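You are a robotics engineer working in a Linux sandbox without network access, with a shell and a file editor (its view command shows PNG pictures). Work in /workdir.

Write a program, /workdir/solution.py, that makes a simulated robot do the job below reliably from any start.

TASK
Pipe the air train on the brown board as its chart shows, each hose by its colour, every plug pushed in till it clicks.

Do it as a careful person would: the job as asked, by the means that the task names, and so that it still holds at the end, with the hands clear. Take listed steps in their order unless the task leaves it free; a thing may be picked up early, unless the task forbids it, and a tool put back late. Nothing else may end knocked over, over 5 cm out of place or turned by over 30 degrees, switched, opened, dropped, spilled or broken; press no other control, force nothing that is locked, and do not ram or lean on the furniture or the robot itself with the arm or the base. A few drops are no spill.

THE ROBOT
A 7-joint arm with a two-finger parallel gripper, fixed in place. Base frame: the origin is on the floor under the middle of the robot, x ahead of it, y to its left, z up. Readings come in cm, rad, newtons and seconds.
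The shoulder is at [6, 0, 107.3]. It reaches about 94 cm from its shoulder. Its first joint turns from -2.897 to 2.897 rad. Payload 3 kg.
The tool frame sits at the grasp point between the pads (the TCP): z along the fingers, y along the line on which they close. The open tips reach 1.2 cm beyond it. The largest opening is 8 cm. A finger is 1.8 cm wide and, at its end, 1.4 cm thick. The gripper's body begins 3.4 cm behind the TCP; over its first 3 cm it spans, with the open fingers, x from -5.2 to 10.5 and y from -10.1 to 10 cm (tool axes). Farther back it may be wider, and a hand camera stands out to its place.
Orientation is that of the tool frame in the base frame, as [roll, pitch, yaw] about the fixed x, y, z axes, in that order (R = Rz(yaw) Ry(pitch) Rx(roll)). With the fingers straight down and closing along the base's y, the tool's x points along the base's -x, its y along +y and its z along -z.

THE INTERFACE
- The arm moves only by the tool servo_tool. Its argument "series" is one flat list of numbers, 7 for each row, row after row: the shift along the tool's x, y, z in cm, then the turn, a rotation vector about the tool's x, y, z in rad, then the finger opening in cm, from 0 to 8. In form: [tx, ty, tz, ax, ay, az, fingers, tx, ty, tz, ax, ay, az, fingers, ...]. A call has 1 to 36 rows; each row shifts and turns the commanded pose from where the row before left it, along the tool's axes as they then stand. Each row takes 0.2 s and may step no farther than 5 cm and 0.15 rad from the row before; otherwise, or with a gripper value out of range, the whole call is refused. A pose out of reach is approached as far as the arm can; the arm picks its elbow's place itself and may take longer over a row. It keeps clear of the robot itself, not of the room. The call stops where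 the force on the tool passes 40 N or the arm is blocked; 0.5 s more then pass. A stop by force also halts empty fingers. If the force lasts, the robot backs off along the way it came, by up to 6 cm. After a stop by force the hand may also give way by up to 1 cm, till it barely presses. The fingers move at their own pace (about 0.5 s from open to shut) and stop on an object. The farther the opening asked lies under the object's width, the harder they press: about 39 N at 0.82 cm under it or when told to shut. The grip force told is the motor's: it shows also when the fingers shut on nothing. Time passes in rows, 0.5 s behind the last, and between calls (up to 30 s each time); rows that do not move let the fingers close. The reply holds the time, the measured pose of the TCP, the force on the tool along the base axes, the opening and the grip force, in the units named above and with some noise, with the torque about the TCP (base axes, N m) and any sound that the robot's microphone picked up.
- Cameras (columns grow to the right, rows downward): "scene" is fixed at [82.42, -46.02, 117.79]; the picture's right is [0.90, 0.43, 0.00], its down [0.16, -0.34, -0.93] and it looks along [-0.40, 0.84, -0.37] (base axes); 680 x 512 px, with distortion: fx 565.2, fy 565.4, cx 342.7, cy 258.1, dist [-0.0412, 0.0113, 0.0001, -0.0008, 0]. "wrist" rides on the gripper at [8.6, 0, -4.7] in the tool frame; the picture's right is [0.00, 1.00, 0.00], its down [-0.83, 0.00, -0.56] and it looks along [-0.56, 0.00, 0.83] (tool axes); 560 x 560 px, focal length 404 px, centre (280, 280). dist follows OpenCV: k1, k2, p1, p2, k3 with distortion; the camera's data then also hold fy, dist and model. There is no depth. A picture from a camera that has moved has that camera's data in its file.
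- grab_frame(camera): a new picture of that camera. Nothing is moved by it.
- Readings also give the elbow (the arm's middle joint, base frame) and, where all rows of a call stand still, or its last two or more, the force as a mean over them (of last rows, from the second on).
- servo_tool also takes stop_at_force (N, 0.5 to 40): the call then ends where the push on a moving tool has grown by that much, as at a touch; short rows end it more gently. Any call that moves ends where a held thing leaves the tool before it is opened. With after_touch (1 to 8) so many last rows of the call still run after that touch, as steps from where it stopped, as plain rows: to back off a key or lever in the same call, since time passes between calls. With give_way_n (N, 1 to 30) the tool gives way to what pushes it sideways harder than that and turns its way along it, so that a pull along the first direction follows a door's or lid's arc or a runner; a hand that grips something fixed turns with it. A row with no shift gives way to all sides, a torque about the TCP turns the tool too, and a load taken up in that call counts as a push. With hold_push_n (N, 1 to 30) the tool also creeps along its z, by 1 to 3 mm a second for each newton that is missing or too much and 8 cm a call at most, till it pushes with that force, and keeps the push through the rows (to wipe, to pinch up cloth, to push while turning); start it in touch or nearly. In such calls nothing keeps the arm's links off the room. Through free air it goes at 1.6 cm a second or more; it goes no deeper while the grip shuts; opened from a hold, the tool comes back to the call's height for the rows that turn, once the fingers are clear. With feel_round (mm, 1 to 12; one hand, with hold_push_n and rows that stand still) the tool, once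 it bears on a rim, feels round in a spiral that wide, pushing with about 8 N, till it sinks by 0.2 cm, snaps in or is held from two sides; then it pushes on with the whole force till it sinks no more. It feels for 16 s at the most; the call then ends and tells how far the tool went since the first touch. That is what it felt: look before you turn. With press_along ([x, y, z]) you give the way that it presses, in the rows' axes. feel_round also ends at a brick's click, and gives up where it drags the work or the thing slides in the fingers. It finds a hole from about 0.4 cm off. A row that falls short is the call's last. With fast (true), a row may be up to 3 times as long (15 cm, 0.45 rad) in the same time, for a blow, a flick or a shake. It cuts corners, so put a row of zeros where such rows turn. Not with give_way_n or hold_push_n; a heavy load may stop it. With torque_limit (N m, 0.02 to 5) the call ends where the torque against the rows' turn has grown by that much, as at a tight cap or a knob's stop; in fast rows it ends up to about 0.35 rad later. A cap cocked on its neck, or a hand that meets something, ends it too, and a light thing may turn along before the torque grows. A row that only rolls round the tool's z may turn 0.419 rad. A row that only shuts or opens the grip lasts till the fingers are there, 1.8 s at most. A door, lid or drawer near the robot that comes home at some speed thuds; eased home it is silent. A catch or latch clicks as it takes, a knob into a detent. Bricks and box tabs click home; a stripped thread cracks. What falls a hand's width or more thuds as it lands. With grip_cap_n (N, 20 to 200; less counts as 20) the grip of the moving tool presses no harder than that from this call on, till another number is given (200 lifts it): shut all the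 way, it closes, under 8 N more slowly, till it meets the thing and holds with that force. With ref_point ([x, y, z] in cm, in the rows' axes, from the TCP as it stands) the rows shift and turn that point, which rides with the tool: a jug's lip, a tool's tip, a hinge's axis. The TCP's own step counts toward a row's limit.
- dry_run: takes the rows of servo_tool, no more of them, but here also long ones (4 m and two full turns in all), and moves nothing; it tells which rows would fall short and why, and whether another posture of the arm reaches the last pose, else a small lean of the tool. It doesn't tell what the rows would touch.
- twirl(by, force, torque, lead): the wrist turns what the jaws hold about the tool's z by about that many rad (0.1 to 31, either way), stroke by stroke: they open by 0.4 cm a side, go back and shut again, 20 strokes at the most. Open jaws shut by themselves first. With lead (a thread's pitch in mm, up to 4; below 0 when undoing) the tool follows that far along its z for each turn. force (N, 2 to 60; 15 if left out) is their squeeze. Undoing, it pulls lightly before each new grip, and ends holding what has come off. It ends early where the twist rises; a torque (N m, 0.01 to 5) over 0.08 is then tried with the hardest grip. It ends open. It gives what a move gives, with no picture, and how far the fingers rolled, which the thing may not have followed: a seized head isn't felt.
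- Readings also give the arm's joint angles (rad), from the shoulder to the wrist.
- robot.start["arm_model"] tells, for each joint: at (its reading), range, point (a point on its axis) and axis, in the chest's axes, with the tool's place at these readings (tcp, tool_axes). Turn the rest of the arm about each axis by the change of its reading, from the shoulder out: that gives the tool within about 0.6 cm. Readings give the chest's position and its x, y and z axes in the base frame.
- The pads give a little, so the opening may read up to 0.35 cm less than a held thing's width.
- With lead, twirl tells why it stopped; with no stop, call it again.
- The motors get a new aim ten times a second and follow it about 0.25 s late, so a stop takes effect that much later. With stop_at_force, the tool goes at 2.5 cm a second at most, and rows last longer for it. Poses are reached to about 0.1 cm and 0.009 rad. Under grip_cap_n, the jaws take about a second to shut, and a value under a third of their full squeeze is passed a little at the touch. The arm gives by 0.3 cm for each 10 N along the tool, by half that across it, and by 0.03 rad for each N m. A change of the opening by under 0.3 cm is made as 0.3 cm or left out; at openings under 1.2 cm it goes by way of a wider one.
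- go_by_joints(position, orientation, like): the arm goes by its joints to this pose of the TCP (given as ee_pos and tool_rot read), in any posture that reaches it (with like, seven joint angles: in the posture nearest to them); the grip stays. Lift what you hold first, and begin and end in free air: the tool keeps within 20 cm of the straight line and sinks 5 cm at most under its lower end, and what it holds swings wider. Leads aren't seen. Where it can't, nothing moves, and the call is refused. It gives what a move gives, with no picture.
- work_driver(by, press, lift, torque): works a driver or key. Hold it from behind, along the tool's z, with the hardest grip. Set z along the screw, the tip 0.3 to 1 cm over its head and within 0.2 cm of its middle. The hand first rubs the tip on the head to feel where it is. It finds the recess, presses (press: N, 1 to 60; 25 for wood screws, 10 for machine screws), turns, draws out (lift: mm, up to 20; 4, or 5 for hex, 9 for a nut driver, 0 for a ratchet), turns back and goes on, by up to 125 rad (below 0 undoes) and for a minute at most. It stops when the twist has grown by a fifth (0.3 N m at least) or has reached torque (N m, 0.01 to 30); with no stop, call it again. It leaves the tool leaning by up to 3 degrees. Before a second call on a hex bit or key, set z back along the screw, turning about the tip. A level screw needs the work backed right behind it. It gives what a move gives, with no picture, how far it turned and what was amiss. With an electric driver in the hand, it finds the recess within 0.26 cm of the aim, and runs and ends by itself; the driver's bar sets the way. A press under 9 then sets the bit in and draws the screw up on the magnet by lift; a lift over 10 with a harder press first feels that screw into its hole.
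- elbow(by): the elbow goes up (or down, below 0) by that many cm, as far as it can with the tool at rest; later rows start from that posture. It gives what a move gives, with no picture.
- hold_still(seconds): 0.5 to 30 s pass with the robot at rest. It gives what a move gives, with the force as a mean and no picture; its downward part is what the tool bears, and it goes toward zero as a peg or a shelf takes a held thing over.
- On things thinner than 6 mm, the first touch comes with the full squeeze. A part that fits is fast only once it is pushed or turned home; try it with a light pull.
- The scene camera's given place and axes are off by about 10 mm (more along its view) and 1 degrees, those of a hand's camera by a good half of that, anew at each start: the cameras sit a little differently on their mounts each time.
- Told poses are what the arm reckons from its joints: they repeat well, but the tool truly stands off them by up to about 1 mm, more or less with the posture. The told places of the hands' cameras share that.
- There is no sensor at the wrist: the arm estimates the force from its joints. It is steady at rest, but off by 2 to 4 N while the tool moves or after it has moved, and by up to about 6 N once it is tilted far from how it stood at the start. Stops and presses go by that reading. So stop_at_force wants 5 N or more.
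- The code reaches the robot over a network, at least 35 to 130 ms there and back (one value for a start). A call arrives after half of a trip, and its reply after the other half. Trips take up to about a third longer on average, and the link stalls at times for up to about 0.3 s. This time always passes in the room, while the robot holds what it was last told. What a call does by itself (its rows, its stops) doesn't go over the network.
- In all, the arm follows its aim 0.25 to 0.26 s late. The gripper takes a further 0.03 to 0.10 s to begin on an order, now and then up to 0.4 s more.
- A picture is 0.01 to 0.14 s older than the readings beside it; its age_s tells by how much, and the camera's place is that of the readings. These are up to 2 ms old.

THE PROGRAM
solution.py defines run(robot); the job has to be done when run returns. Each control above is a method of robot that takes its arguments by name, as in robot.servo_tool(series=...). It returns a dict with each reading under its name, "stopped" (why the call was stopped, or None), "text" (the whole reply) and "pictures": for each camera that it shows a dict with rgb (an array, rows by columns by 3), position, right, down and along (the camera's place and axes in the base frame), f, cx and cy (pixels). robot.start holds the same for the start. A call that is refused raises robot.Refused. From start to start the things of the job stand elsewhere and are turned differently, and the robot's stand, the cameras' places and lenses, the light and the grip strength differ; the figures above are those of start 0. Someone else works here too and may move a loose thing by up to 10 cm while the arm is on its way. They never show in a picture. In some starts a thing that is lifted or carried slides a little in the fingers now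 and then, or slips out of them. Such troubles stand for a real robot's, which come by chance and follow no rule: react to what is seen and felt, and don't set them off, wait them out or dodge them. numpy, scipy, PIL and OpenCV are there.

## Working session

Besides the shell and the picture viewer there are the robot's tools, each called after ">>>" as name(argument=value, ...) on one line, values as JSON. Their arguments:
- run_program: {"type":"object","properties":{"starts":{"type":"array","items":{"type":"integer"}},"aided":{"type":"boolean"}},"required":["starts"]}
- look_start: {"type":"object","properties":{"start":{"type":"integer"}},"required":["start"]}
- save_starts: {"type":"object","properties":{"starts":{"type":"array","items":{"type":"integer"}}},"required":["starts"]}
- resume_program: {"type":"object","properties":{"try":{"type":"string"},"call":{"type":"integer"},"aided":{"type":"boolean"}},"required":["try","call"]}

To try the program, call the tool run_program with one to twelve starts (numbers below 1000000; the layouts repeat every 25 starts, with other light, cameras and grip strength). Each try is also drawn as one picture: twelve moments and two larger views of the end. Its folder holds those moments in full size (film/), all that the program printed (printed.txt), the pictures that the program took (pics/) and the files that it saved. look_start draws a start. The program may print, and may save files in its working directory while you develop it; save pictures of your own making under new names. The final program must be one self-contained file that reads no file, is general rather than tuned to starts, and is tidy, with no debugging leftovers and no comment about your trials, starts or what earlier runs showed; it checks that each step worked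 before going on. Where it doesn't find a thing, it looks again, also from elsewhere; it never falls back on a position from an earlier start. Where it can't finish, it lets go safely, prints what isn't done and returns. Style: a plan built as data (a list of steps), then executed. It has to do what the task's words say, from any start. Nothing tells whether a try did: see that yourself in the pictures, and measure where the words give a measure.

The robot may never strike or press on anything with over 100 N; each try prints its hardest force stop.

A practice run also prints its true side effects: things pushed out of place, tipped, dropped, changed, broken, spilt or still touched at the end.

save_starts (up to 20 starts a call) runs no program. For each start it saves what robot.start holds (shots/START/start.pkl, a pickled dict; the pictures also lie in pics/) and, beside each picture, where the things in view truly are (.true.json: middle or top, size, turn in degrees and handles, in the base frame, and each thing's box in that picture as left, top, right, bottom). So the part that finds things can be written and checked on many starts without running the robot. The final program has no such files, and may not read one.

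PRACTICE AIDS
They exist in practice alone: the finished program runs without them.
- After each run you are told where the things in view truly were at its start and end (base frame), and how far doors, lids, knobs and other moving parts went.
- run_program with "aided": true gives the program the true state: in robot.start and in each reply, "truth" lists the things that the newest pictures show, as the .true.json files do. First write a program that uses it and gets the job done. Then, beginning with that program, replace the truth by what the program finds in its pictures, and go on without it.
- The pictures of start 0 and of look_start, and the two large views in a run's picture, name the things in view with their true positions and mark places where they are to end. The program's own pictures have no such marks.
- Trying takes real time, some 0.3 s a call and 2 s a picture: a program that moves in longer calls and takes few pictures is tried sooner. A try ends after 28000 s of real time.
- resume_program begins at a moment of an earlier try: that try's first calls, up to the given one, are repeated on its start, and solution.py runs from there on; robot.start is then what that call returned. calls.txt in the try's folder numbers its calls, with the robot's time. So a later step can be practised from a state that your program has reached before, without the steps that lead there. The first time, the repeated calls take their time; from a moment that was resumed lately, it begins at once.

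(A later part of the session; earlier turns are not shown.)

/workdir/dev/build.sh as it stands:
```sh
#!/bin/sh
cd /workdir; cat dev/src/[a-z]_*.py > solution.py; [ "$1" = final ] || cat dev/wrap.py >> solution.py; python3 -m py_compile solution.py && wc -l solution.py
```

>>> run_program(starts=[403,404,407,412,413,415,416,417,418,420,423,429], aided=true)

```text
start 403: the program ran to its end; ended at 843 s after 589 calls; force stops 0; side effects: none; picture: runs/042_start403/film.png
truly, at the start (base frame, cm): blue air hose middle [65.6, 38.8, 74.4]; blue hose plug middle [62.1, 27.5, 74.7], turned -35.0 degrees; blue hose plug middle [58.3, 30.4, 74.7], turned -37.0 degrees; red air hose middle [14.6, 56.4, 74.4]; red hose plug middle [25.5, 51.7, 74.7], turned 49.0 degrees; red hose plug middle [22.2, 48.2, 74.7], turned 48.0 degrees; yellow air hose middle [41.3, 31.8, 74.4]; yellow hose plug middle [31.4, 38.4, 74.7], turned -142.0 degrees; yellow hose plug middle [35.4, 41.2, 74.7], turned -143.0 degrees; green air hose middle [65.7, 25.7, 74.4]; green hose plug middle [59.7, 15.5, 74.7], turned -49.0 degrees; green hose plug middle [56.6, 19.3, 74.7], turned -50.0 degrees; black air hose middle [14.8, 77.1, 76.9]; black hose plug middle [2.7, 70.7, 74.7], turned -57.0 degrees
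truly, at the end (base frame, cm): blue air hose middle [32.0, 61.2, 96.2]; blue hose plug middle [36.9, 55.9, 86.1], turned 94.0 degrees; blue hose plug middle [28.1, 64.6, 84.6], turned 89.0 degrees; red air hose middle [39.9, 55.7, 94.7]; red hose plug middle [46.4, 46.4, 86.1], turned 94.0 degrees; red hose plug middle [30.8, 61.9, 84.6], turned 81.0 degrees; yellow air hose middle [44.0, 49.0, 95.9]; yellow hose plug middle [49.1, 43.7, 86.1], turned 94.0 degrees; yellow hose plug middle [40.3, 52.5, 84.1], turned 98.0 degrees; green air hose middle [48.3, 45.3, 94.2]; green hose plug middle [53.8, 39.0, 84.1], turned 93.0 degrees; green hose plug middle [43.0, 49.8, 84.1], turned 77.0 degrees; black air hose middle [24.5, 65.6, 92.6]; black hose plug middle [34.2, 58.6, 86.1], turned 49.0 degrees
all nine plugs are in

start 404: the program ran to its end; ended at 988 s after 657 calls; force stops 0; side effects: none; picture: runs/042_start404/film.png
truly, at the start (base frame, cm): blue air hose middle [66.5, 9.2, 74.6]; blue hose plug middle [56.6, 2.5, 74.8], turned -49.0 degrees; blue hose plug middle [55.7, 7.5, 74.8], turned -68.0 degrees; red air hose middle [21.4, 43.4, 74.4]; red hose plug middle [28.2, 33.5, 74.7], turned 5.0 degrees; red hose plug middle [23.4, 32.7, 74.7], turned 10.0 degrees; yellow air hose middle [44.5, 21.1, 74.4]; yellow hose plug middle [33.5, 25.2, 74.7], turned -129.0 degrees; yellow hose plug middle [36.5, 29.0, 74.7], turned -133.0 degrees; green air hose middle [70.6, 2.4, 75.0]; green hose plug middle [68.4, -8.6, 75.0], turned 154.0 degrees; green hose plug middle [66.6, -7.6, 74.8], turned 159.0 degrees; black air hose middle [18.2, 59.2, 76.9]; black hose plug middle [5.2, 53.3, 74.7], turned -68.0 degrees;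 air train chart middle [49.0, 56.8, 87.3], turned -37.0 degrees
truly, at the end (base frame, cm): blue air hose middle [36.0, 44.3, 94.9]; blue hose plug middle [40.4, 38.2, 86.1], turned 48.0 degrees; blue hose plug middle [31.7, 46.9, 84.6], turned -123.0 degrees; red air hose middle [43.5, 37.7, 94.3]; red hose plug middle [34.4, 44.2, 84.6], turned -12.0 degrees; red hose plug middle [49.9, 28.7, 86.1], turned 0.0 degrees; yellow air hose middle [48.1, 31.6, 95.9]; yellow hose plug middle [52.6, 26.0, 86.1], turned 94.0 degrees; yellow hose plug middle [43.8, 34.8, 84.1], turned 96.0 degrees; green air hose middle [52.1, 27.5, 94.7]; green hose plug middle [57.3, 21.3, 84.1], turned 95.0 degrees; green hose plug middle [46.5, 32.1, 84.1], turned 87.0 degrees; black air hose middle [26.5, 46.8, 91.4]; black hose plug middle [37.7, 40.9, 86.1], turned 51.0 degrees
all nine plugs are in

start 407: the program ran to its end; ended at 972 s after 666 calls; force stops 2, the hardest at 40 N; side effects: none; picture: runs/042_start407/film.png
truly, at the start (base frame, cm): blue air hose middle [80.5, 16.8, 74.6]; blue hose plug middle [71.3, 9.3, 74.8], turned 28.0 degrees; blue hose plug middle [70.0, 13.6, 74.8], turned 29.0 degrees; red air hose middle [28.3, 45.0, 74.4]; red hose plug middle [35.8, 35.5, 74.7], turned 3.0 degrees; red hose plug middle [31.0, 34.9, 74.7], turned 8.0 degrees; yellow air hose middle [45.5, 18.4, 74.4]; yellow hose plug middle [35.9, 25.4, 74.7], turned -145.0 degrees; yellow hose plug middle [40.0, 28.1, 74.7], turned -145.0 degrees; green air hose middle [77.5, 12.0, 74.7]; green hose plug middle [77.3, 0.2, 74.8], turned -11.0 degrees; green hose plug middle [72.4, 2.0, 74.8], turned -17.0 degrees; black air hose middle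 [24.3, 60.5, 77.0]; black hose plug middle [10.2, 56.8, 74.7], turned -59.0 degrees
truly, at the end (base frame, cm): blue air hose middle [42.5, 43.3, 96.3]; blue hose plug middle [47.5, 38.2, 86.1], turned 92.0 degrees; blue hose plug middle [38.7, 46.9, 84.6], turned 81.0 degrees; red air hose middle [49.0, 37.9, 94.8]; red hose plug middle [57.0, 28.7, 86.1], turned 88.0 degrees; red hose plug middle [41.5, 44.3, 84.6], turned 89.0 degrees; yellow air hose middle [54.5, 31.4, 95.9]; yellow hose plug middle [59.6, 26.0, 86.1], turned 95.0 degrees; yellow hose plug middle [50.9, 34.8, 84.1], turned 95.0 degrees; green air hose middle [59.0, 27.5, 94.8]; green hose plug middle [64.4, 21.3, 84.1], turned 92.0 degrees; green hose plug middle [53.6, 32.1, 84.1], turned 89.0 degrees; black air hose middle [36.3, 48.7, 93.0]; black hose plug middle [44.8, 40.9, 86.1], turned 51.0 degrees
pipe the blue hose: the blue plug is no longer where it was | pipe the black hose: the open hand stopped short of its grasp | all nine plugs are in

start 412: the program ran to its end; ended at 852 s after 589 calls; force stops 0; side effects: none; picture: runs/042_start412/film.png
truly, at the start (base frame, cm): blue air hose middle [79.8, 28.2, 74.6]; blue hose plug middle [80.1, 17.0, 75.5], turned 110.0 degrees; blue hose plug middle [74.0, 19.2, 74.9], turned 51.0 degrees; red air hose middle [35.3, 47.5, 74.4]; red hose plug middle [44.7, 40.3, 74.7], turned 34.0 degrees; red hose plug middle [40.6, 37.7, 74.7], turned 33.0 degrees; yellow air hose middle [64.3, 21.2, 74.4]; yellow hose plug middle [54.1, 27.3, 74.7], turned -140.0 degrees; yellow hose plug middle [57.9, 30.3, 74.7], turned -140.0 degrees; green air hose middle [82.3, 15.8, 74.4]; green hose plug middle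 [83.2, 4.2, 74.7], turned -12.0 degrees; green hose plug middle [78.2, 5.2, 74.7], turned -24.0 degrees; black air hose middle [33.6, 67.8, 76.9]; black hose plug middle [21.1, 63.9, 74.7], turned -59.0 degrees
truly, at the end (base frame, cm): blue air hose middle [49.9, 49.7, 96.3]; blue hose plug middle [45.8, 54.0, 84.6], turned -144.0 degrees; blue hose plug middle [54.6, 45.3, 86.1], turned -152.0 degrees; red air hose middle [57.0, 44.2, 94.6]; red hose plug middle [48.5, 51.3, 84.6], turned -9.0 degrees; red hose plug middle [64.0, 35.8, 86.1], turned -4.0 degrees; yellow air hose middle [61.8, 38.5, 95.9]; yellow hose plug middle [66.7, 33.1, 86.1], turned 93.0 degrees; yellow hose plug middle [58.0, 41.8, 84.1], turned 95.0 degrees; green air hose middle [67.0, 34.9, 93.8]; green hose plug middle [60.7, 39.1, 84.1], turned -47.0 degrees; green hose plug middle [71.5, 28.4, 84.1], turned 46.0 degrees; black air hose middle [44.7, 56.2, 92.6]; black hose plug middle [51.9, 48.0, 86.1], turned 30.0 degrees
pipe the blue hose: the open hand stopped short of its grasp | all nine plugs are in

start 413: the program ran to its end; ended at 935 s after 605 calls; force stops 0; side effects: none; picture: runs/042_start413/film.png
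truly, at the start (base frame, cm): blue air hose middle [76.6, -33.8, 74.5]; blue hose plug middle [64.5, -35.0, 74.8], turned -7.0 degrees; blue hose plug middle [66.6, -28.5, 74.7], turned -78.0 degrees; red air hose middle [54.6, 14.9, 74.4]; red hose plug middle [57.4, 3.4, 74.7], turned -4.0 degrees; red hose plug middle [52.6, 4.0, 74.7], turned -5.0 degrees; yellow air hose middle [50.3, -14.5, 74.4]; yellow hose plug middle [47.7, -2.9, 74.7], turned 174.0 degrees; yellow hose plug middle [52.6, -3.6, 74.7], turned 173.0 degrees; green air hose middle [65.2, -35.0, 74.4]; green hose plug middle [56.0, -42.3, 74.7], turned -75.0 degrees; green hose plug middle [54.4, -37.7, 74.7], turned -71.0 degrees; black air hose middle [66.0, 35.2, 76.9]; black hose plug middle [54.2, 43.3, 74.7], turned -109.0 degrees; air train chart middle [91.0, -5.2, 87.3], turned -80.0 degrees
truly, at the end (base frame, cm): blue air hose middle [66.3, 10.6, 96.2]; blue hose plug middle [65.6, 3.4, 86.1], turned 50.0 degrees; blue hose plug middle [65.6, 15.8, 84.6], turned 49.0 degrees; red air hose middle [66.6, 1.1, 95.0]; red hose plug middle [65.6, -9.9, 86.1], turned -40.0 degrees; red hose plug middle [65.6, 12.0, 84.6], turned -48.0 degrees; yellow air hose middle [65.9, -6.4, 95.9]; yellow hose plug middle [65.6, -13.8, 86.1], turned 49.0 degrees; yellow hose plug middle [65.6, -1.4, 84.1], turned 50.0 degrees; green air hose middle [66.2, -12.4, 94.8]; green hose plug middle [65.6, -20.5, 84.1], turned 48.0 degrees; green hose plug middle [65.6, -5.2, 84.1], turned 42.0 degrees; black air hose middle [65.8, 18.5, 92.9]; black hose plug middle [65.6, 7.3, 86.1], turned 4.0 degrees
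all nine plugs are in

start 415: the program ran to its end; ended at 894 s after 630 calls; force stops 0; side effects: none; picture: runs/042_start415/film.png
truly, at the start (base frame, cm): blue air hose middle [77.9, 18.0, 74.4]; blue hose plug middle [69.1, 10.1, 74.7], turned -66.0 degrees; blue hose plug middle [67.3, 14.6, 74.7], turned -68.0 degrees; red air hose middle [28.0, 45.3, 74.4]; red hose plug middle [38.7, 40.1, 74.7], turned 46.0 degrees; red hose plug middle [35.1, 36.8, 74.7], turned 45.0 degrees; yellow air hose middle [57.6, 15.0, 74.4]; yellow hose plug middle [48.7, 22.8, 74.7], turned -149.0 degrees; yellow hose plug middle [52.9, 25.1, 74.7], turned -150.0 degrees; green air hose middle [83.3, 8.0, 74.4]; green hose plug middle [76.7, -1.9, 74.7], turned -52.0 degrees; green hose plug middle [73.8, 2.1, 74.7], turned -53.0 degrees; black air hose middle [27.0, 64.0, 77.0]; black hose plug middle [12.2, 60.6, 74.7], turned -63.0 degrees; air train chart middle [61.1, 58.5, 87.3], turned -51.0 degrees
truly, at the end (base frame, cm): blue air hose middle [47.2, 44.5, 92.8]; blue hose plug middle [51.1, 41.7, 86.1], turned 55.0 degrees; blue hose plug middle [42.3, 50.5, 84.6], turned 25.0 degrees; red air hose middle [53.8, 41.0, 94.5]; red hose plug middle [45.0, 47.8, 84.6], turned -12.0 degrees; red hose plug middle [60.5, 32.3, 86.1], turned -3.0 degrees; yellow air hose middle [58.2, 34.9, 95.9]; yellow hose plug middle [63.2, 29.6, 86.1], turned 93.0 degrees; yellow hose plug middle [54.5, 38.3, 84.1], turned 94.0 degrees; green air hose middle [62.5, 30.8, 94.8]; green hose plug middle [67.9, 24.8, 84.1], turned 93.0 degrees; green hose plug middle [57.1, 35.6, 84.1], turned 88.0 degrees; black air hose middle [40.1, 52.3, 93.0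]; black hose plug middle [48.3, 44.4, 86.1], turned 52.0 degrees
pipe the yellow hose: the yellow plug is no longer where it was | all nine plugs are in

start 416: the program ran to its end; ended at 1548 s after 1014 calls; force stops 0; side effects: none; picture: runs/042_start416/film.png
truly, at the start (base frame, cm): blue air hose middle [71.4, 12.2, 74.4]; blue hose plug middle [64.2, 2.8, 74.7], turned -55.0 degrees; blue hose plug middle [61.6, 6.9, 74.7], turned -57.0 degrees; red air hose middle [17.9, 36.9, 74.4]; red hose plug middle [29.7, 35.7, 74.7], turned 66.0 degrees; red hose plug middle [27.5, 31.4, 74.7], turned 66.0 degrees; yellow air hose middle [41.5, 19.2, 74.4]; yellow hose plug middle [31.4, 25.4, 74.7], turned -140.0 degrees; yellow hose plug middle [35.3, 28.4, 74.7], turned -140.0 degrees; green air hose middle [78.8, 7.3, 74.4]; green hose plug middle [75.1, -3.9, 74.7], turned -36.0 degrees; green hose plug middle [71.3, -0.9, 74.7], turned -37.0 degrees; black air hose middle [23.8, 58.3, 76.9]; black hose plug middle [11.5, 56.7, 74.7], turned -53.0 degrees
truly, at the end (base frame, cm): blue air hose middle [41.5, 41.5, 94.7]; blue hose plug middle [44.0, 34.6, 86.1], turned 169.0 degrees; blue hose plug middle [35.2, 43.4, 84.6], turned 0.0 degrees; red air hose middle [46.8, 34.5, 94.8]; red hose plug middle [53.5, 25.2, 86.1], turned 96.0 degrees; red hose plug middle [37.9, 40.7, 84.6], turned 68.0 degrees; yellow air hose middle [51.2, 27.9, 95.9]; yellow hose plug middle [56.1, 22.5, 86.1], turned 94.0 degrees; yellow hose plug middle [47.4, 31.2, 84.1], turned 95.0 degrees; green air hose middle [55.6, 24.1, 94.7]; green hose plug middle [60.9, 17.8, 84.1], turned 95.0 degrees; green hose plug middle [50.1, 28.6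, 84.1], turned 85.0 degrees; black air hose middle [36.2, 46.5, 91.6]; black hose plug middle [41.3, 37.4, 86.1], turned 61.0 degrees
pipe the blue hose: the blue plug doesn't sit right in the fingers | all nine plugs are in

start 417: the program ran to its end; ended at 1197 s after 784 calls; force stops 1, the hardest at 40 N; side effects: none; picture: runs/042_start417/film.png
truly, at the start (base frame, cm): blue air hose middle [59.1, 18.6, 74.4]; blue hose plug middle [52.9, 8.5, 74.7], turned -50.0 degrees; blue hose plug middle [50.5, 11.8, 74.7], turned -47.0 degrees; red air hose middle [20.3, 46.2, 74.4]; red hose plug middle [28.2, 37.0, 74.7], turned 5.0 degrees; red hose plug middle [23.4, 36.2, 74.7], turned 10.0 degrees; yellow air hose middle [44.0, 16.3, 74.4]; yellow hose plug middle [34.4, 22.1, 74.7], turned -142.0 degrees; yellow hose plug middle [38.2, 25.1, 74.7], turned -138.0 degrees; green air hose middle [68.7, 13.3, 74.4]; green hose plug middle [67.2, 1.5, 74.7], turned -26.0 degrees; green hose plug middle [62.9, 3.8, 74.7], turned -27.0 degrees; black air hose middle [15.8, 65.5, 76.9]; black hose plug middle [2.5, 64.4, 74.7], turned -56.0 degrees; air train chart middle [52.8, 63.0, 87.3], turned -31.0 degrees
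truly, at the end (base frame, cm): blue air hose middle [32.4, 48.3, 94.4]; blue hose plug middle [36.9, 41.8, 86.1], turned 62.0 degrees; blue hose plug middle [28.2, 50.4, 84.6], turned -47.0 degrees; red air hose middle [38.7, 41.9, 94.7]; red hose plug middle [46.4, 32.3, 86.1], turned 93.0 degrees; red hose plug middle [30.9, 47.8, 84.6], turned 68.0 degrees; yellow air hose middle [44.3, 34.7, 95.6]; yellow hose plug middle [49.0, 29.6, 86.1], turned 95.0 degrees; yellow hose plug middle [40.3, 38.3, 84.1], turned 95.0 degrees; green air hose middle [48.2, 30.7, 94.8]; green hose plug middle [53.8, 24.8, 84.1], turned 93.0 degrees; green hose plug middle [43.0, 35.6, 84.1], turned 93.0 degrees; black air hose middle [28.9, 52.8, 92.2]; black hose plug middle [34.2, 44.4, 86.1], turned 48.0 degrees
pipe the red hose: the red plug left the fingers | pipe the red hose: the red plug doesn't sit right in the fingers | all nine plugs are in

start 418: the program ran to its end; ended at 922 s after 613 calls; force stops 0; side effects: none; picture: runs/042_start418/film.png
truly, at the start (base frame, cm): blue air hose middle [84.2, 18.1, 74.4]; blue hose plug middle [82.8, 6.5, 74.7], turned -27.0 degrees; blue hose plug middle [78.4, 8.5, 74.7], turned -32.0 degrees; red air hose middle [35.2, 40.5, 74.4]; red hose plug middle [44.9, 33.7, 74.7], turned 37.0 degrees; red hose plug middle [40.9, 31.0, 74.7], turned 36.0 degrees; yellow air hose middle [64.0, 14.2, 74.4]; yellow hose plug middle [52.4, 16.4, 74.7], turned -121.0 degrees; yellow hose plug middle [54.9, 20.6, 74.7], turned -124.0 degrees; green air hose middle [85.7, 2.0, 74.4]; green hose plug middle [74.9, -2.8, 74.7], turned -85.0 degrees; green hose plug middle [74.6, 2.0, 74.7], turned -85.0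 degrees; black air hose middle [37.9, 56.9, 76.9]; black hose plug middle [26.4, 52.3, 74.7], turned -54.0 degrees
truly, at the end (base frame, cm): blue air hose middle [53.7, 40.0, 96.2]; blue hose plug middle [58.1, 34.6, 86.1], turned 94.0 degrees; blue hose plug middle [49.4, 43.4, 84.6], turned 90.0 degrees; red air hose middle [61.4, 34.0, 94.3]; red hose plug middle [52.1, 40.7, 84.6], turned -9.0 degrees; red hose plug middle [67.6, 25.2, 86.1], turned -5.0 degrees; yellow air hose middle [65.5, 27.9, 95.9]; yellow hose plug middle [70.3, 22.5, 86.1], turned 91.0 degrees; yellow hose plug middle [61.5, 31.3, 84.1], turned 95.0 degrees; green air hose middle [69.6, 23.9, 94.1]; green hose plug middle [75.0, 17.8, 84.1], turned 93.0 degrees; green hose plug middle [64.2, 28.5, 84.1], turned 73.0 degrees; black air hose middle [48.4, 45.7, 92.6]; black hose plug middle [55.4, 37.4, 86.1], turned 50.0 degrees
all nine plugs are in

start 420: the program ran to its end; ended at 923 s after 631 calls; force stops 0; side effects: none; picture: runs/042_start420/film.png
truly, at the start (base frame, cm): blue air hose middle [75.4, 16.8, 74.4]; blue hose plug middle [69.3, 6.6, 74.7], turned -49.0 degrees; blue hose plug middle [66.3, 10.5, 74.7], turned -51.0 degrees; red air hose middle [24.6, 34.4, 74.4]; red hose plug middle [35.0, 28.8, 74.7], turned 44.0 degrees; red hose plug middle [31.4, 25.6, 74.7], turned 42.0 degrees; yellow air hose middle [46.1, 8.9, 74.4]; yellow hose plug middle [37.2, 16.8, 74.7], turned -150.0 degrees; yellow hose plug middle [41.6, 19.0, 74.7], turned -151.0 degrees; green air hose middle [79.4, 8.5, 74.4]; green hose plug middle [75.6, -2.8, 74.7], turned -37.0 degrees; green hose plug middle [71.8, 0.4, 74.7], turned -38.0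 degrees; black air hose middle [21.9, 57.9, 77.0]; black hose plug middle [8.6, 55.4, 74.7], turned -54.0 degrees
truly, at the end (base frame, cm): blue air hose middle [39.6, 40.3, 96.2]; blue hose plug middle [43.9, 34.6, 86.1], turned 94.0 degrees; blue hose plug middle [35.2, 43.4, 84.6], turned 82.0 degrees; red air hose middle [47.1, 33.9, 94.2]; red hose plug middle [37.9, 40.7, 84.6], turned 14.0 degrees; red hose plug middle [53.4, 25.2, 86.1], turned -9.0 degrees; yellow air hose middle [51.0, 27.9, 95.9]; yellow hose plug middle [56.1, 22.5, 86.1], turned 93.0 degrees; yellow hose plug middle [47.4, 31.3, 84.1], turned 92.0 degrees; green air hose middle [55.5, 23.8, 94.2]; green hose plug middle [60.9, 17.8, 84.1], turned 94.0 degrees; green hose plug middle [50.0, 28.6, 84.1], turned 117.0 degrees; black air hose middle [33.9, 45.6, 92.8]; black hose plug middle [41.2, 37.4, 86.1], turned 48.0 degrees
all nine plugs are in

start 423: the program ran to its end; ended at 905 s after 623 calls; force stops 0; side effects: none; picture: runs/042_start423/film.png
truly, at the start (base frame, cm): blue air hose middle [80.9, 19.8, 74.4]; blue hose plug middle [70.1, 14.8, 74.7], turned -83.0 degrees; blue hose plug middle [69.8, 19.6, 74.7], turned -85.0 degrees; red air hose middle [22.5, 38.3, 74.4]; red hose plug middle [34.0, 35.2, 74.7], turned 57.0 degrees; red hose plug middle [31.1, 31.3, 74.7], turned 58.0 degrees; yellow air hose middle [55.0, 12.8, 74.4]; yellow hose plug middle [45.9, 20.5, 74.7], turned -149.0 degrees; yellow hose plug middle [50.2, 22.8, 74.7], turned -149.0 degrees; green air hose middle [84.6, 9.9, 74.4]; green hose plug middle [75.4, 2.4, 74.7], turned -69.0 degrees; green hose plug middle [73.9, 7.0, 74.7], turned -70.0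 degrees; black air hose middle [22.4, 65.7, 77.0]; black hose plug middle [9.0, 64.7, 74.7], turned -55.0 degrees
truly, at the end (base frame, cm): blue air hose middle [40.1, 47.8, 96.1]; blue hose plug middle [44.0, 41.7, 86.1], turned 94.0 degrees; blue hose plug middle [35.2, 50.5, 84.6], turned 95.0 degrees; red air hose middle [47.1, 41.7, 94.6]; red hose plug middle [53.5, 32.3, 86.1], turned 96.0 degrees; red hose plug middle [37.9, 47.8, 84.6], turned 67.0 degrees; yellow air hose middle [51.1, 34.8, 95.9]; yellow hose plug middle [56.1, 29.6, 86.1], turned 93.0 degrees; yellow hose plug middle [47.4, 38.3, 84.1], turned 103.0 degrees; green air hose middle [55.5, 31.3, 94.3]; green hose plug middle [60.9, 24.8, 84.1], turned 93.0 degrees; green hose plug middle [50.0, 35.6, 84.1], turned 77.0 degrees; black air hose middle [34.2, 52.8, 92.7]; black hose plug middle [41.3, 44.4, 86.1], turned 49.0 degrees
all nine plugs are in

start 429: the program ran to its end; ended at 1087 s after 744 calls; force stops 0; side effects: none; picture: runs/042_start429/film.png
truly, at the start (base frame, cm): blue air hose middle [66.5, 9.2, 74.6]; blue hose plug middle [56.6, 2.5, 74.8], turned -49.0 degrees; blue hose plug middle [55.7, 7.5, 74.8], turned -68.0 degrees; red air hose middle [21.4, 43.4, 74.4]; red hose plug middle [28.2, 33.5, 74.7], turned 5.0 degrees; red hose plug middle [23.4, 32.7, 74.7], turned 10.0 degrees; yellow air hose middle [44.5, 21.1, 74.4]; yellow hose plug middle [33.5, 25.2, 74.7], turned -129.0 degrees; yellow hose plug middle [36.5, 29.0, 74.7], turned -133.0 degrees; green air hose middle [70.6, 2.4, 75.0]; green hose plug middle [68.4, -8.6, 75.0], turned 154.0 degrees; green hose plug middle [66.6, -7.6, 74.8], turned 159.0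 degrees; black air hose middle [18.2, 59.2, 76.9]; black hose plug middle [5.2, 53.3, 74.7], turned -68.0 degrees; air train chart middle [49.0, 56.8, 87.3], turned -37.0 degrees
truly, at the end (base frame, cm): blue air hose middle [39.5, 40.5, 94.4]; blue hose plug middle [31.7, 46.9, 84.6], turned -88.0 degrees; blue hose plug middle [40.4, 38.1, 86.1], turned -122.0 degrees; red air hose middle [43.4, 37.9, 94.1]; red hose plug middle [34.4, 44.2, 84.6], turned -12.0 degrees; red hose plug middle [49.9, 28.7, 86.1], turned 5.0 degrees; yellow air hose middle [49.3, 32.4, 95.6]; yellow hose plug middle [52.6, 26.1, 86.1], turned 92.0 degrees; yellow hose plug middle [43.9, 34.8, 84.1], turned 96.0 degrees; green air hose middle [50.1, 29.5, 93.4]; green hose plug middle [57.3, 21.3, 84.1], turned -178.0 degrees; green hose plug middle [46.5, 32.2, 84.1], turned -98.0 degrees; black air hose middle [26.8, 47.1, 91.8]; black hose plug middle [37.7, 40.9, 86.1], turned 50.0 degrees
pipe the green hose: no plug of the green hose can be grasped | all nine plugs are in
```

```bash
cd /workdir && dev/build.sh final && python tmp/lint.py && cmp solution.py dev/final_041.py && echo SAME && wc -l solution.py && ls
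```

```text
1960 solution.py
SAME
1960 solution.py
__pycache__
dev
pics
runs
shots
solution.py
start0
tmp
```

```bash
cd /workdir && cat dev/show.sh; W=190 dev/show.sh 042_start407 | grep -E "MOVE|>>|!|RESEAT" | head -80
```

```text
#!/bin/sh
# compact dbg view: dev/show.sh RUN [from [to]]
grep -v "clicked into" /workdir/runs/$1/dbg.txt | sed -E 's/ +/ /g; s/\[ /[/g; s/ \]/]/g; s/, /,/g; s/stopped in row [0-9]+: //; s/the force on the tool changed by as much as was asked.*ro /touch /' | cut -c1-${W:-190} | sed -n "${2:-1},${3:-\$}p"
[104 #63 v20] MOVE lifts arc -2.1 [5.77 -9.97 0.61] by [41.99 -5.07 0.49] turn -149 5s
[151 #88 v21] ! servo_tool [] the force on the tool passed its limit at 40 N (the readings are from after the stop); the [0.1,-0.9,-0.1] w 1.4
[430 #282 v52] MOVE slides arc -3.3 [49.58 -4.46 0.79] by [-1.72 -11.92 0.] turn 0 5s
[478 #310 v57] >> pipe the blue hose: the blue plug is no longer where it was
[739 #502 v89] ! servo_tool [] touch [1.0,-0.8,6.7] w 3.4
[741 #502 v89] >> pipe the black hose: the open hand stopped short of its grasp
[847 #575 v96] ! servo_tool [] touch [2.3,0.1,-0.3] w 2.08
[900 #607 v96] ! servo_tool [] the force on the tool passed its limit at 40 N (the readings are from after the stop); the c [1.3,0.7,-1.7] w 2.11
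[972 #663 v111] >> all nine plugs are in
```

```bash
cd /workdir && W=230 dev/show.sh 042_start407 | awk '{print NR": "$0}' | grep -n -B7 -A4 "passed its limit" | cut -c1-260; echo ======; W=230 dev/show.sh 042_start417 | grep -B7 -A6 "passed its limit" | cut -c1-260
```

```text
1-1: [34 #29 v9] board [38.79 47.05 73.91] shoulder [10.16 -56.47 33.38] mount [-0.14 -0.27 0.09]
2-2: [62 #53 v17] survey {'red': [(True,38),(True,38)],'yellow': [(True,38),(True,38)],'green': [(True,38),(True,25)],'blue': [(True,27),(True,38)],'black': [(True,38)]} {('green','blue')}
3-3: [104 #63 v20] located red [17,18,19] (([3.0,-14.0,0.7],[0.87,-0.5,0.07]),38,[0.5,-4.2]) (([6.0,-10.1,0.6],[0.86,-0.51,0.09]),38,[-8.4,-9.8]) err [0.2,0.3]
4-4: [104 #63 v20] MOVE lifts arc -2.1 [5.77 -9.97 0.61] by [41.99 -5.07 0.49] turn -149 5s
5:5: [151 #88 v21] ! servo_tool [] the force on the tool passed its limit at 40 N (the readings are from after the stop); the [0.1,-0.9,-0.1] w 1.4
6-6: [168 #100 v24] located red [21,22,23] (([46.8,-14.5,0.8],[-0.95,0.32,-0.03]),38,[-8.4,-9.6]) (([49.2,-8.8,0.7],[-0.92,0.4,0.01]),38,[1.8,-4.0]) err [0.3,0.3]
7-7: [168 #100 v24] pick [46.81 -14.47 0.76] way [0.02 -0.01 -1.] skew 0 slant 45 3.4 room 1.4 hose 0.79 FOAM IN 50 [-8.44 0. -9.64] 1s
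8-8: [204 #122 v27] held change [-0.23 0.28 -0.31] th 45.2>45.2 (46.6) sharp 34 w 1.38
9-9: [224 #133 v28] into FOAM IN depths [0.09 0.09 0.96 0.94 1.46] off [-0.15 -0.26]
--
48-48: [739 #502 v89] ! servo_tool [] touch [1.0,-0.8,6.7] w 3.4
49-49: [741 #502 v89] >> pipe the black hose: the open hand stopped short of its grasp
50-50: [757 #516 v92] located black [89,90,91] (([-27.3,-13.2,0.7],[0.05,-1.0,0.02]),38,[8.5,-6.8]) err [0.1]
51-51: [757 #516 v92] pick [-27.28 -13.2 0.74] way [0. -0.02 -1.] skew 0 slant 40 3.4 room 1.6 hose 0.99 DRYER IN 0 0s
52-52: [784 #535 v95] held change [0. 0.29 0.24] th 40.1>49.3 (49.3) sharp 36 w 1.38
53-53: [796 #543 v96] into DRYER IN depths [0.41 1.24] off [-0.23 0.]
54-54: [847 #575 v96] ! servo_tool [] touch [2.3,0.1,-0.3] w 2.08
55:55: [900 #607 v96] ! servo_tool [] the force on the tool passed its limit at 40 N (the readings are from after the stop); the c [1.3,0.7,-1.7] w 2.11
56-56: [905 #608 v96] again FLOW IN 0.02,FLOW OUT 0.03,DRYER IN 0.04,DRYER OUT 0.01,TRAP IN 0.04,TRAP OUT 0.02,FOAM IN 0.12,FOAM OUT 0.03,METER IN 0.02
57-57: [972 #663 v111] >> all nine plugs are in
======
[196 #120 v27] located red [24,25,26] (([47.9,-16.2,0.9],[-0.64,0.77,0.03]),38,[-8.5,-10.8]) (([59.3,-10.3,0.8],[-0.11,0.99,0.01]),38,[4.1,-4.9]) err [0.1,0.1]
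[196 #120 v27] pick [47.94 -16.21 0.91] way [-0.02 0.03 -1.] skew 0 slant 45 3.4 room 1.3 hose 0.63 FOAM IN 50 [-8.5 0. -10.78] 3s
[240 #146 v30] held change [-0. 0.09 -0.13] th 44.9>41.4 (40.7) sharp 35 w 1.38
[253 #155 v31] into FOAM IN depths [0.15 0.38 1.36] off [-0.08 -0.04]
[273 #170 v34] located red [31,32,33] (([20.4,-5.0,3.6],[0.06,0.09,-0.99]),32,np.False_) err [0.1]
[273 #170 v34] pick [20.37 -5.05 3.65] way [-0.01 1. 0.09] skew 16 slant 59 3.4 room 1.4 hose 0.35 FLOW OUT 10 1s
[304 #191 v37] held change [-0.7 -0.13 0.59] th 59.1>59.7 (59.9) sharp 37 w 1.3
[314 #199 v38] ! servo_tool ['heard: snap'] the force on the tool passed its limit at 40 N (the readings are from after the stop); the c [-1.7,-2.1,6.6] w 0.0
[316 #199 v38] >> pipe the red hose: the red plug left the fingers
[318 #200 v38] into FLOW OUT depths [0.47 0.92 2.02] off [0.22 -0.57]
[388 #245 v47] located red [44,45,46] (([3.9,-0.0,10.6],[-0.02,0.0,-1.0]),38,np.False_) err [0.1]
[388 #245 v47] pick [3.88 -0.01 10.59] way [0.21 0.98 -0.] skew 0 slant 40 2.4 room 0.4 hose 0.71 FLOW OUT -10 1s
[405 #255 v49] >> pipe the red hose: the red plug doesn't sit right in the fingers
[480 #304 v58] located red [55,56,57] (([3.9,-0.0,10.6],[0.0,-0.02,-1.0]),38,np.False_) err [0.1]
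```

```bash
cd /workdir && wc -l dev/src/*; cat dev/src/j_work.py
```

```text
    74 dev/src/a_base.py
   117 dev/src/b_kin.py
   119 dev/src/c_world.py
   189 dev/src/d_view.py
   351 dev/src/e_plugs.py
   210 dev/src/f_arm.py
   147 dev/src/g_grasp.py
   180 dev/src/h_job.py
   325 dev/src/i_choose.py
   248 dev/src/j_work.py
  1960 total


# ---------------------------------------------------------------- handling

# Tilts of a plug that sticks in its socket, in degrees: about the jaws' line and across it.
ROCKING = [(3, 0), (-3, 0), (0, 2.5), (0, -2.5)]
REST = np.zeros(6)


class Job(Planner):
    """Takes the plugs and seats them. Its way_back holds the poses by which the held hose can be put down."""

    def __init__(self, robot):
        super().__init__(robot)
        self.holding, self.way_back, self.checked = None, (), set()

    def reach_for(self, grasp, postures):
        """Brings the open hand before a grasp, in the first of the postures that the arm can get into."""
        self.arm.grip(grasp.opening)
        for posture in postures:
            with suppress(NoWay):
                return self.arm.travel(grasp.before, postures=[posture])
        self.missed.append(grasp)
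        raise NoWay("the arm can't get to the hose")

    def close_on(self, colour, grasp, least, most):
        """Moves in and shuts the fingers on something of about that width."""
        arm = self.arm
        self.missed.append(grasp)
        self.checked.clear()
        arm.line([Pose(grasp.pose.p - 1.5 * grasp.approach, grasp.pose.R)], stop_at_force=12)
        arm.line([grasp.pose], step=0.3, stop_at_force=12)
        if np.linalg.norm(arm.pose.p - grasp.pose.p) > 0.45:
            raise Trouble("the open hand stopped short of its grasp")
        arm.grip(0.0)
        if not least < arm.width < most:
            raise Trouble(f"the fingers closed to {arm.width:.2f} cm")
        self.holding, self.missed = colour, []

    def let_go(self, opening, way):
        """Opens the fingers and draws the hand back."""
        self.arm.grip(opening)
        self.holding, self.way_back = None, ()
        clear = Pose(self.arm.pose.p - 6 * way, self.arm.pose.R)
        if not self.arm.line([clear], step=1.0):
            self.arm.line([raised(clear, 2)], step=0.5)

    def move_hose(self, colour):
        """Brings a hose whose plugs can't be grasped slantwise to a better place."""
        self.tried[colour].append(self.choose_move(colour))
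        arm, (_, handle, grasp, postures, way) = self.arm, self.tried[colour][-1]
        self.reach_for(grasp, postures)
        if misfit([arm.view()], colour, handle.point - np.outer([0, 1.5], handle.axis)).min() > 0.6:
            raise Trouble(f"the {colour} hose is no longer where it was")
        self.close_on(colour, grasp, 0.25, 2 * handle.radius + 0.4)
        self.way_back = (way[0], grasp.pose)
        arm.line(way[:1], step=1.0)
        arm.travel(way[-2], [way[1:-2]], hose=colour)
        arm.line([raised(way[-1], 0.1)], step=0.2, stop_at_force=10)
        self.ends[colour] = [end.moved(compose(way[-1], inverse(grasp.pose))) for end in self.ends[colour]]
        self.let_go(grasp.opening, unit(way[-1].R[:, 2] - UP * (way[-1].p[2] < 3)))

    def prepare(self, colour):
        """Finds a plug of the hose to take, and moves the hose if need be. Returns the pick and the views."""
        for _ in range(4):
            views = self.locate(colour)
            if pick := self.choose_pick(colour):
                return pick, views
            if not self.seated & set(CHART[colour]):
                self.move_hose(colour)
            elif pick := self.choose_reseat(colour):
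                return pick, views
        raise Trouble(f"no plug of the {colour} hose can be grasped")

    def in_hand(self, colour, expected, wary=True):
        """Looks at the held plug, and gives it in the tool's axes. If wary, a blur or a slight turn isn't believed."""
        view = self.arm.view()
        plug, sharp = fit_held(view, expected.moved(view.tool))
        held = plug.moved(inverse(view.tool))
        if likeness([view], colour, *plug) < 0.55 or not 2.85 < held.tip @ held.axis < 4.5:
            raise Trouble(f"the {colour} plug doesn't sit right in the fingers")
        if wary and sharp < 28:
            return expected
        turned = held.axis - expected.axis
        return Plug(held.tip, unit(expected.axis + turned * (ramp(np.linalg.norm(turned), 0.06, 0.04) if wary else 1)))

    def take(self, colour, pick, views):
        """Takes the plug and holds it upright before its socket. Returns how it is held."""
        arm, grasp, plug = self.arm, pick.grasp, skewed(pick.plug, pick.grasp.way, pick.skew)
        self.reach_for(grasp, pick.postures)
        if not pick.out_of:
            if not (seen := last_look(views, arm.view(), colour, pick.plug)):
                raise Trouble(f"the {colour} plug is no longer where it was")
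            plug, slant = skewed(seen, grasp.way, pick.skew), np.arcsin(plug.axis @ grasp.pose.R[:, 2])
            grasp = plug_grasp(plug, grasp.way, slant, grasp.opening)
        self.close_on(colour, grasp, 1.2, 1.7)
        tip, axis = plug.moved(inverse(arm.pose))
        held = Plug(tip * [1, 0, 1], unit(axis * [1, 0, 1]))
        goal = upright(held, pick.yaw, SOCKETS[pick.socket] + WAITING)
        ways = carry_ways(grasp, plug, goal, pick.out_of, pick.caught)
        if pick.out_of:
            self.note_out(colour, pick.out_of)
            down = plug_grasp(self.resting_places(colour, pick.hang[0])[0], -UP).pose
            self.way_back = (ways[0][-2], raised(down, 14), raised(down, 3), down)
        else:
            self.in_hand(colour, held)
            self.way_back = (*ways[0][-3::-1], raised(grasp.pose, 0.3))
        arm.line(ways[0][:1], step=0.5 if pick.out_of else 1.0)
        arm.travel(goal, [way[1:-1] for way in ways], load=[held.tip], hose=colour)
        return self.in_hand(colour, held)

    def press(self, rows, force, **options):
        """Presses the held plug down through the rows; true once it has clicked."""
        arm = self.arm
        arm.servo(rows, hold_push_n=force, press_along=(-UP @ arm.pose.R).tolist(), **options)
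        if arm.width < 1.1:
            raise Trouble(f"the {self.holding} plug left the fingers")
        return "snap" in arm.sounds

    def try_socket(self, held, socket, yaw, wide):
        """Sets the pin on the hole, feels for that within wide (mm) if need be, and pushes. True if it clicks."""
        arm, face = self.arm, SOCKETS[socket]

        def entered():
            return held.moved(arm.pose).tip[2] < face[2] - 0.3

        for _ in range(2):
            arm.line([upright(held, yaw, face + 0.3 * UP)], step=0.5)
        arm.sounds = ""
        arm.line([upright(held, yaw, face - 0.7 * UP)], step=0.12, stop_at_force=8)
        clicked = not entered() and self.press([REST] * 4, 13)
        if not clicked and not entered():
            clicked = self.press([REST] * 4, 12, feel_round=wide)
            arm.line([upright(held, yaw, held.moved(arm.pose).tip)])
        if clicked or not entered():
            return clicked
        clicked, tilt = self.press([REST] * 6, 24), np.zeros(3)
        for pitch, roll in ROCKING:
            rock = np.radians(pitch * np.array([0, 1, 0]) + roll * np.cross(held.axis, [0, 1, 0])) - tilt
            count, tilt = int(np.ceil(np.linalg.norm(rock) / 0.012)), tilt + rock
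            rows = [np.r_[0, 0, 0, rock / count]] * count + [REST] * 2
            clicked = clicked or self.press(rows, 27, ref_point=held.at(0.6).tolist())
        return clicked

    def push_home(self, colour, held, socket, yaw):
        """Brings the pin over the hole and pushes till the plug clicks; where it doesn't, lifts it and looks again."""
        arm, face = self.arm, SOCKETS[socket]
        if not arm.line([upright(held, yaw, face + shift) for shift in ([0, -4, 1.5], [0, 0, 1.2])], step=1.0):
            raise Trouble(f"the way to {socket} was blocked ({arm.reading['stopped']})")
        for attempt, wide in enumerate((4, 4, 7, 9)):
            held = self.in_hand(colour, held, wary=not attempt)
            if self.try_socket(held, socket, yaw, wide):
                return
            arm.line([upright(held, yaw, held.moved(arm.pose).tip), upright(held, yaw, face + 1.4 * UP)], step=0.4)
        raise Trouble(f"the {colour} plug doesn't click in {socket}")

    def plug_in(self, colour):
        """Takes one plug of the hose and seats it."""
        pick, views = self.prepare(colour)
        socket, yaw = pick.socket, pick.yaw
        self.push_home(colour, self.take(colour, pick, views), socket, yaw)
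        self.note_in(colour, socket, None if pick.hang is None else hanging_place(socket, yaw, pick.hang))
        self.let_go(2.1, heading(yaw) - 0.4 * UP)
        print(f"{colour} plug clicked into {socket}")

    def pipe(self, colour):
        for _ in range(5):
            if self.free_sockets(colour):
                self.plug_in(colour)
        if self.free_sockets(colour):
            raise Trouble("its second plug stays out of the hand's reach")

    def press_again(self, colour, socket):
        """Pushes a seated plug home once more: a tug on its hose can unlatch it by too little to see."""
        if socket not in self.seated:
            return
        for _, (grasp, yaw) in self.standing_grasps(socket):
            if postures := self.arm.entries(grasp.before, grasp.pose):
                self.arm.grip(grasp.opening)
                self.arm.travel(grasp.before, postures=postures)
                self.close_on(colour, grasp, 1.2, 1.7)
                self.arm.sounds = ""
                if self.press([REST] * 6, 24):
                    print(f"{colour} plug clicked again in {socket}")
                return self.let_go(2.1, heading(yaw) - 0.4 * UP)

    def inspect(self, colour):
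        """Seats any plug of the hose that is out, and looks at both unless nothing was handled since the last look."""
        self.pipe(colour)
        if colour not in self.checked:
            middle = np.mean([SOCKETS[socket] for socket in CHART[colour]], axis=0)
            self.confirm(colour, self.look_round(middle + 2 * UP, FROM_FRONT, 30))
            self.checked.add(colour)

    def put_back(self):
        """Puts down what the hand holds, if anything, and clears the hand."""
        arm = self.arm
        if self.way_back and arm.width > 0.25:
            with suppress(Trouble):
                if 9 < arm.pose.p[2] < 19 and gap(arm.pose.p * [1, 1, 0], BOARD) < 0.1:
                    arm.line([Pose(arm.pose.p + shift, arm.pose.R) for shift in ([0, 0, 2.5], [0, -9, 3])], step=0.7)
                arm.travel(self.way_back[-2], [self.way_back[:-2]], hose=self.holding)
            arrived = np.linalg.norm(arm.pose.p - self.way_back[-2].p) < 2
            down = self.way_back[-1] if arrived else Pose(np.r_[arm.pose.p[:2], 3], arm.pose.R)
            arm.line([down], step=0.2, stop_at_force=10)
        if arm.opening < 8:
            self.let_go(min(8.0, max(arm.opening, arm.width + 1.2)), arm.pose.R[:, 2])

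    def park(self):
        self.arm.grip(8.0)
        self.arm.travel(Pose(np.array([18, -22, 34.0]), frame(-UP, -heading(0))))


# ---------------------------------------------------------------- the plan

Step = namedtuple("Step", "name action arguments tries")


def execute(job, plan):
    """Runs the steps in order, each till it works or its tries are used up. Returns those that never worked."""
    failed = []
    for step in plan:
        for _ in range(step.tries):
            try:
                step.action(job, *step.arguments)
                break
            except Exception as trouble:
                print(f"{step.name}: {trouble}")
                job.put_back()
        else:
            failed.append(step)
    return failed


def run(robot):
    job = Job(robot)
    survey = [Step("find the board", Job.find_board, (), 2),
              Step("measure the board", Job.measure_board, (), 2),
              Step("find the hoses", Job.find_hoses, (), 2)]
    if not any(execute(job, [step]) for step in survey):
        order = job.order()
        execute(job, [*(Step(f"pipe the {colour} hose", Job.pipe, (colour,), 7) for colour in order),
                      *(Step(f"press on the plug in {socket}", Job.press_again, (colour, socket), 2)
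                        for socket in SOCKETS for colour in CHART if socket in CHART[colour]),
                      *(Step(f"check the {colour} hose", Job.inspect, (colour,), 3) for colour in order * 2),
                      Step("draw the hand clear", Job.park, (), 2)])
    missing = [f"{colour} in {socket}" for colour in CHART for socket in job.free_sockets(colour)]
    print("not done: " + ", ".join(missing) if missing else "all nine plugs are in")
```

```bash
cd /workdir/runs && ls 042_start407 | head; head -3 042_start407/calls.txt | cut -c1-400; for r in 041_start403 041_start404 041_start407 042_start407 042_start417; do echo == $r; grep -n -B2 -A1 "limit" $r/calls.txt | cut -c1-330; done
```

```text
calls.txt
dbg.txt
film
film.png
log.pkl
pics
printed.txt
solution.py
1 2.2 s go_by_joints
2 3.4 s hold_still
3 3.4 s grab_frame
== 041_start403
== 041_start404
== 041_start407
== 042_start407
== 042_start417
```

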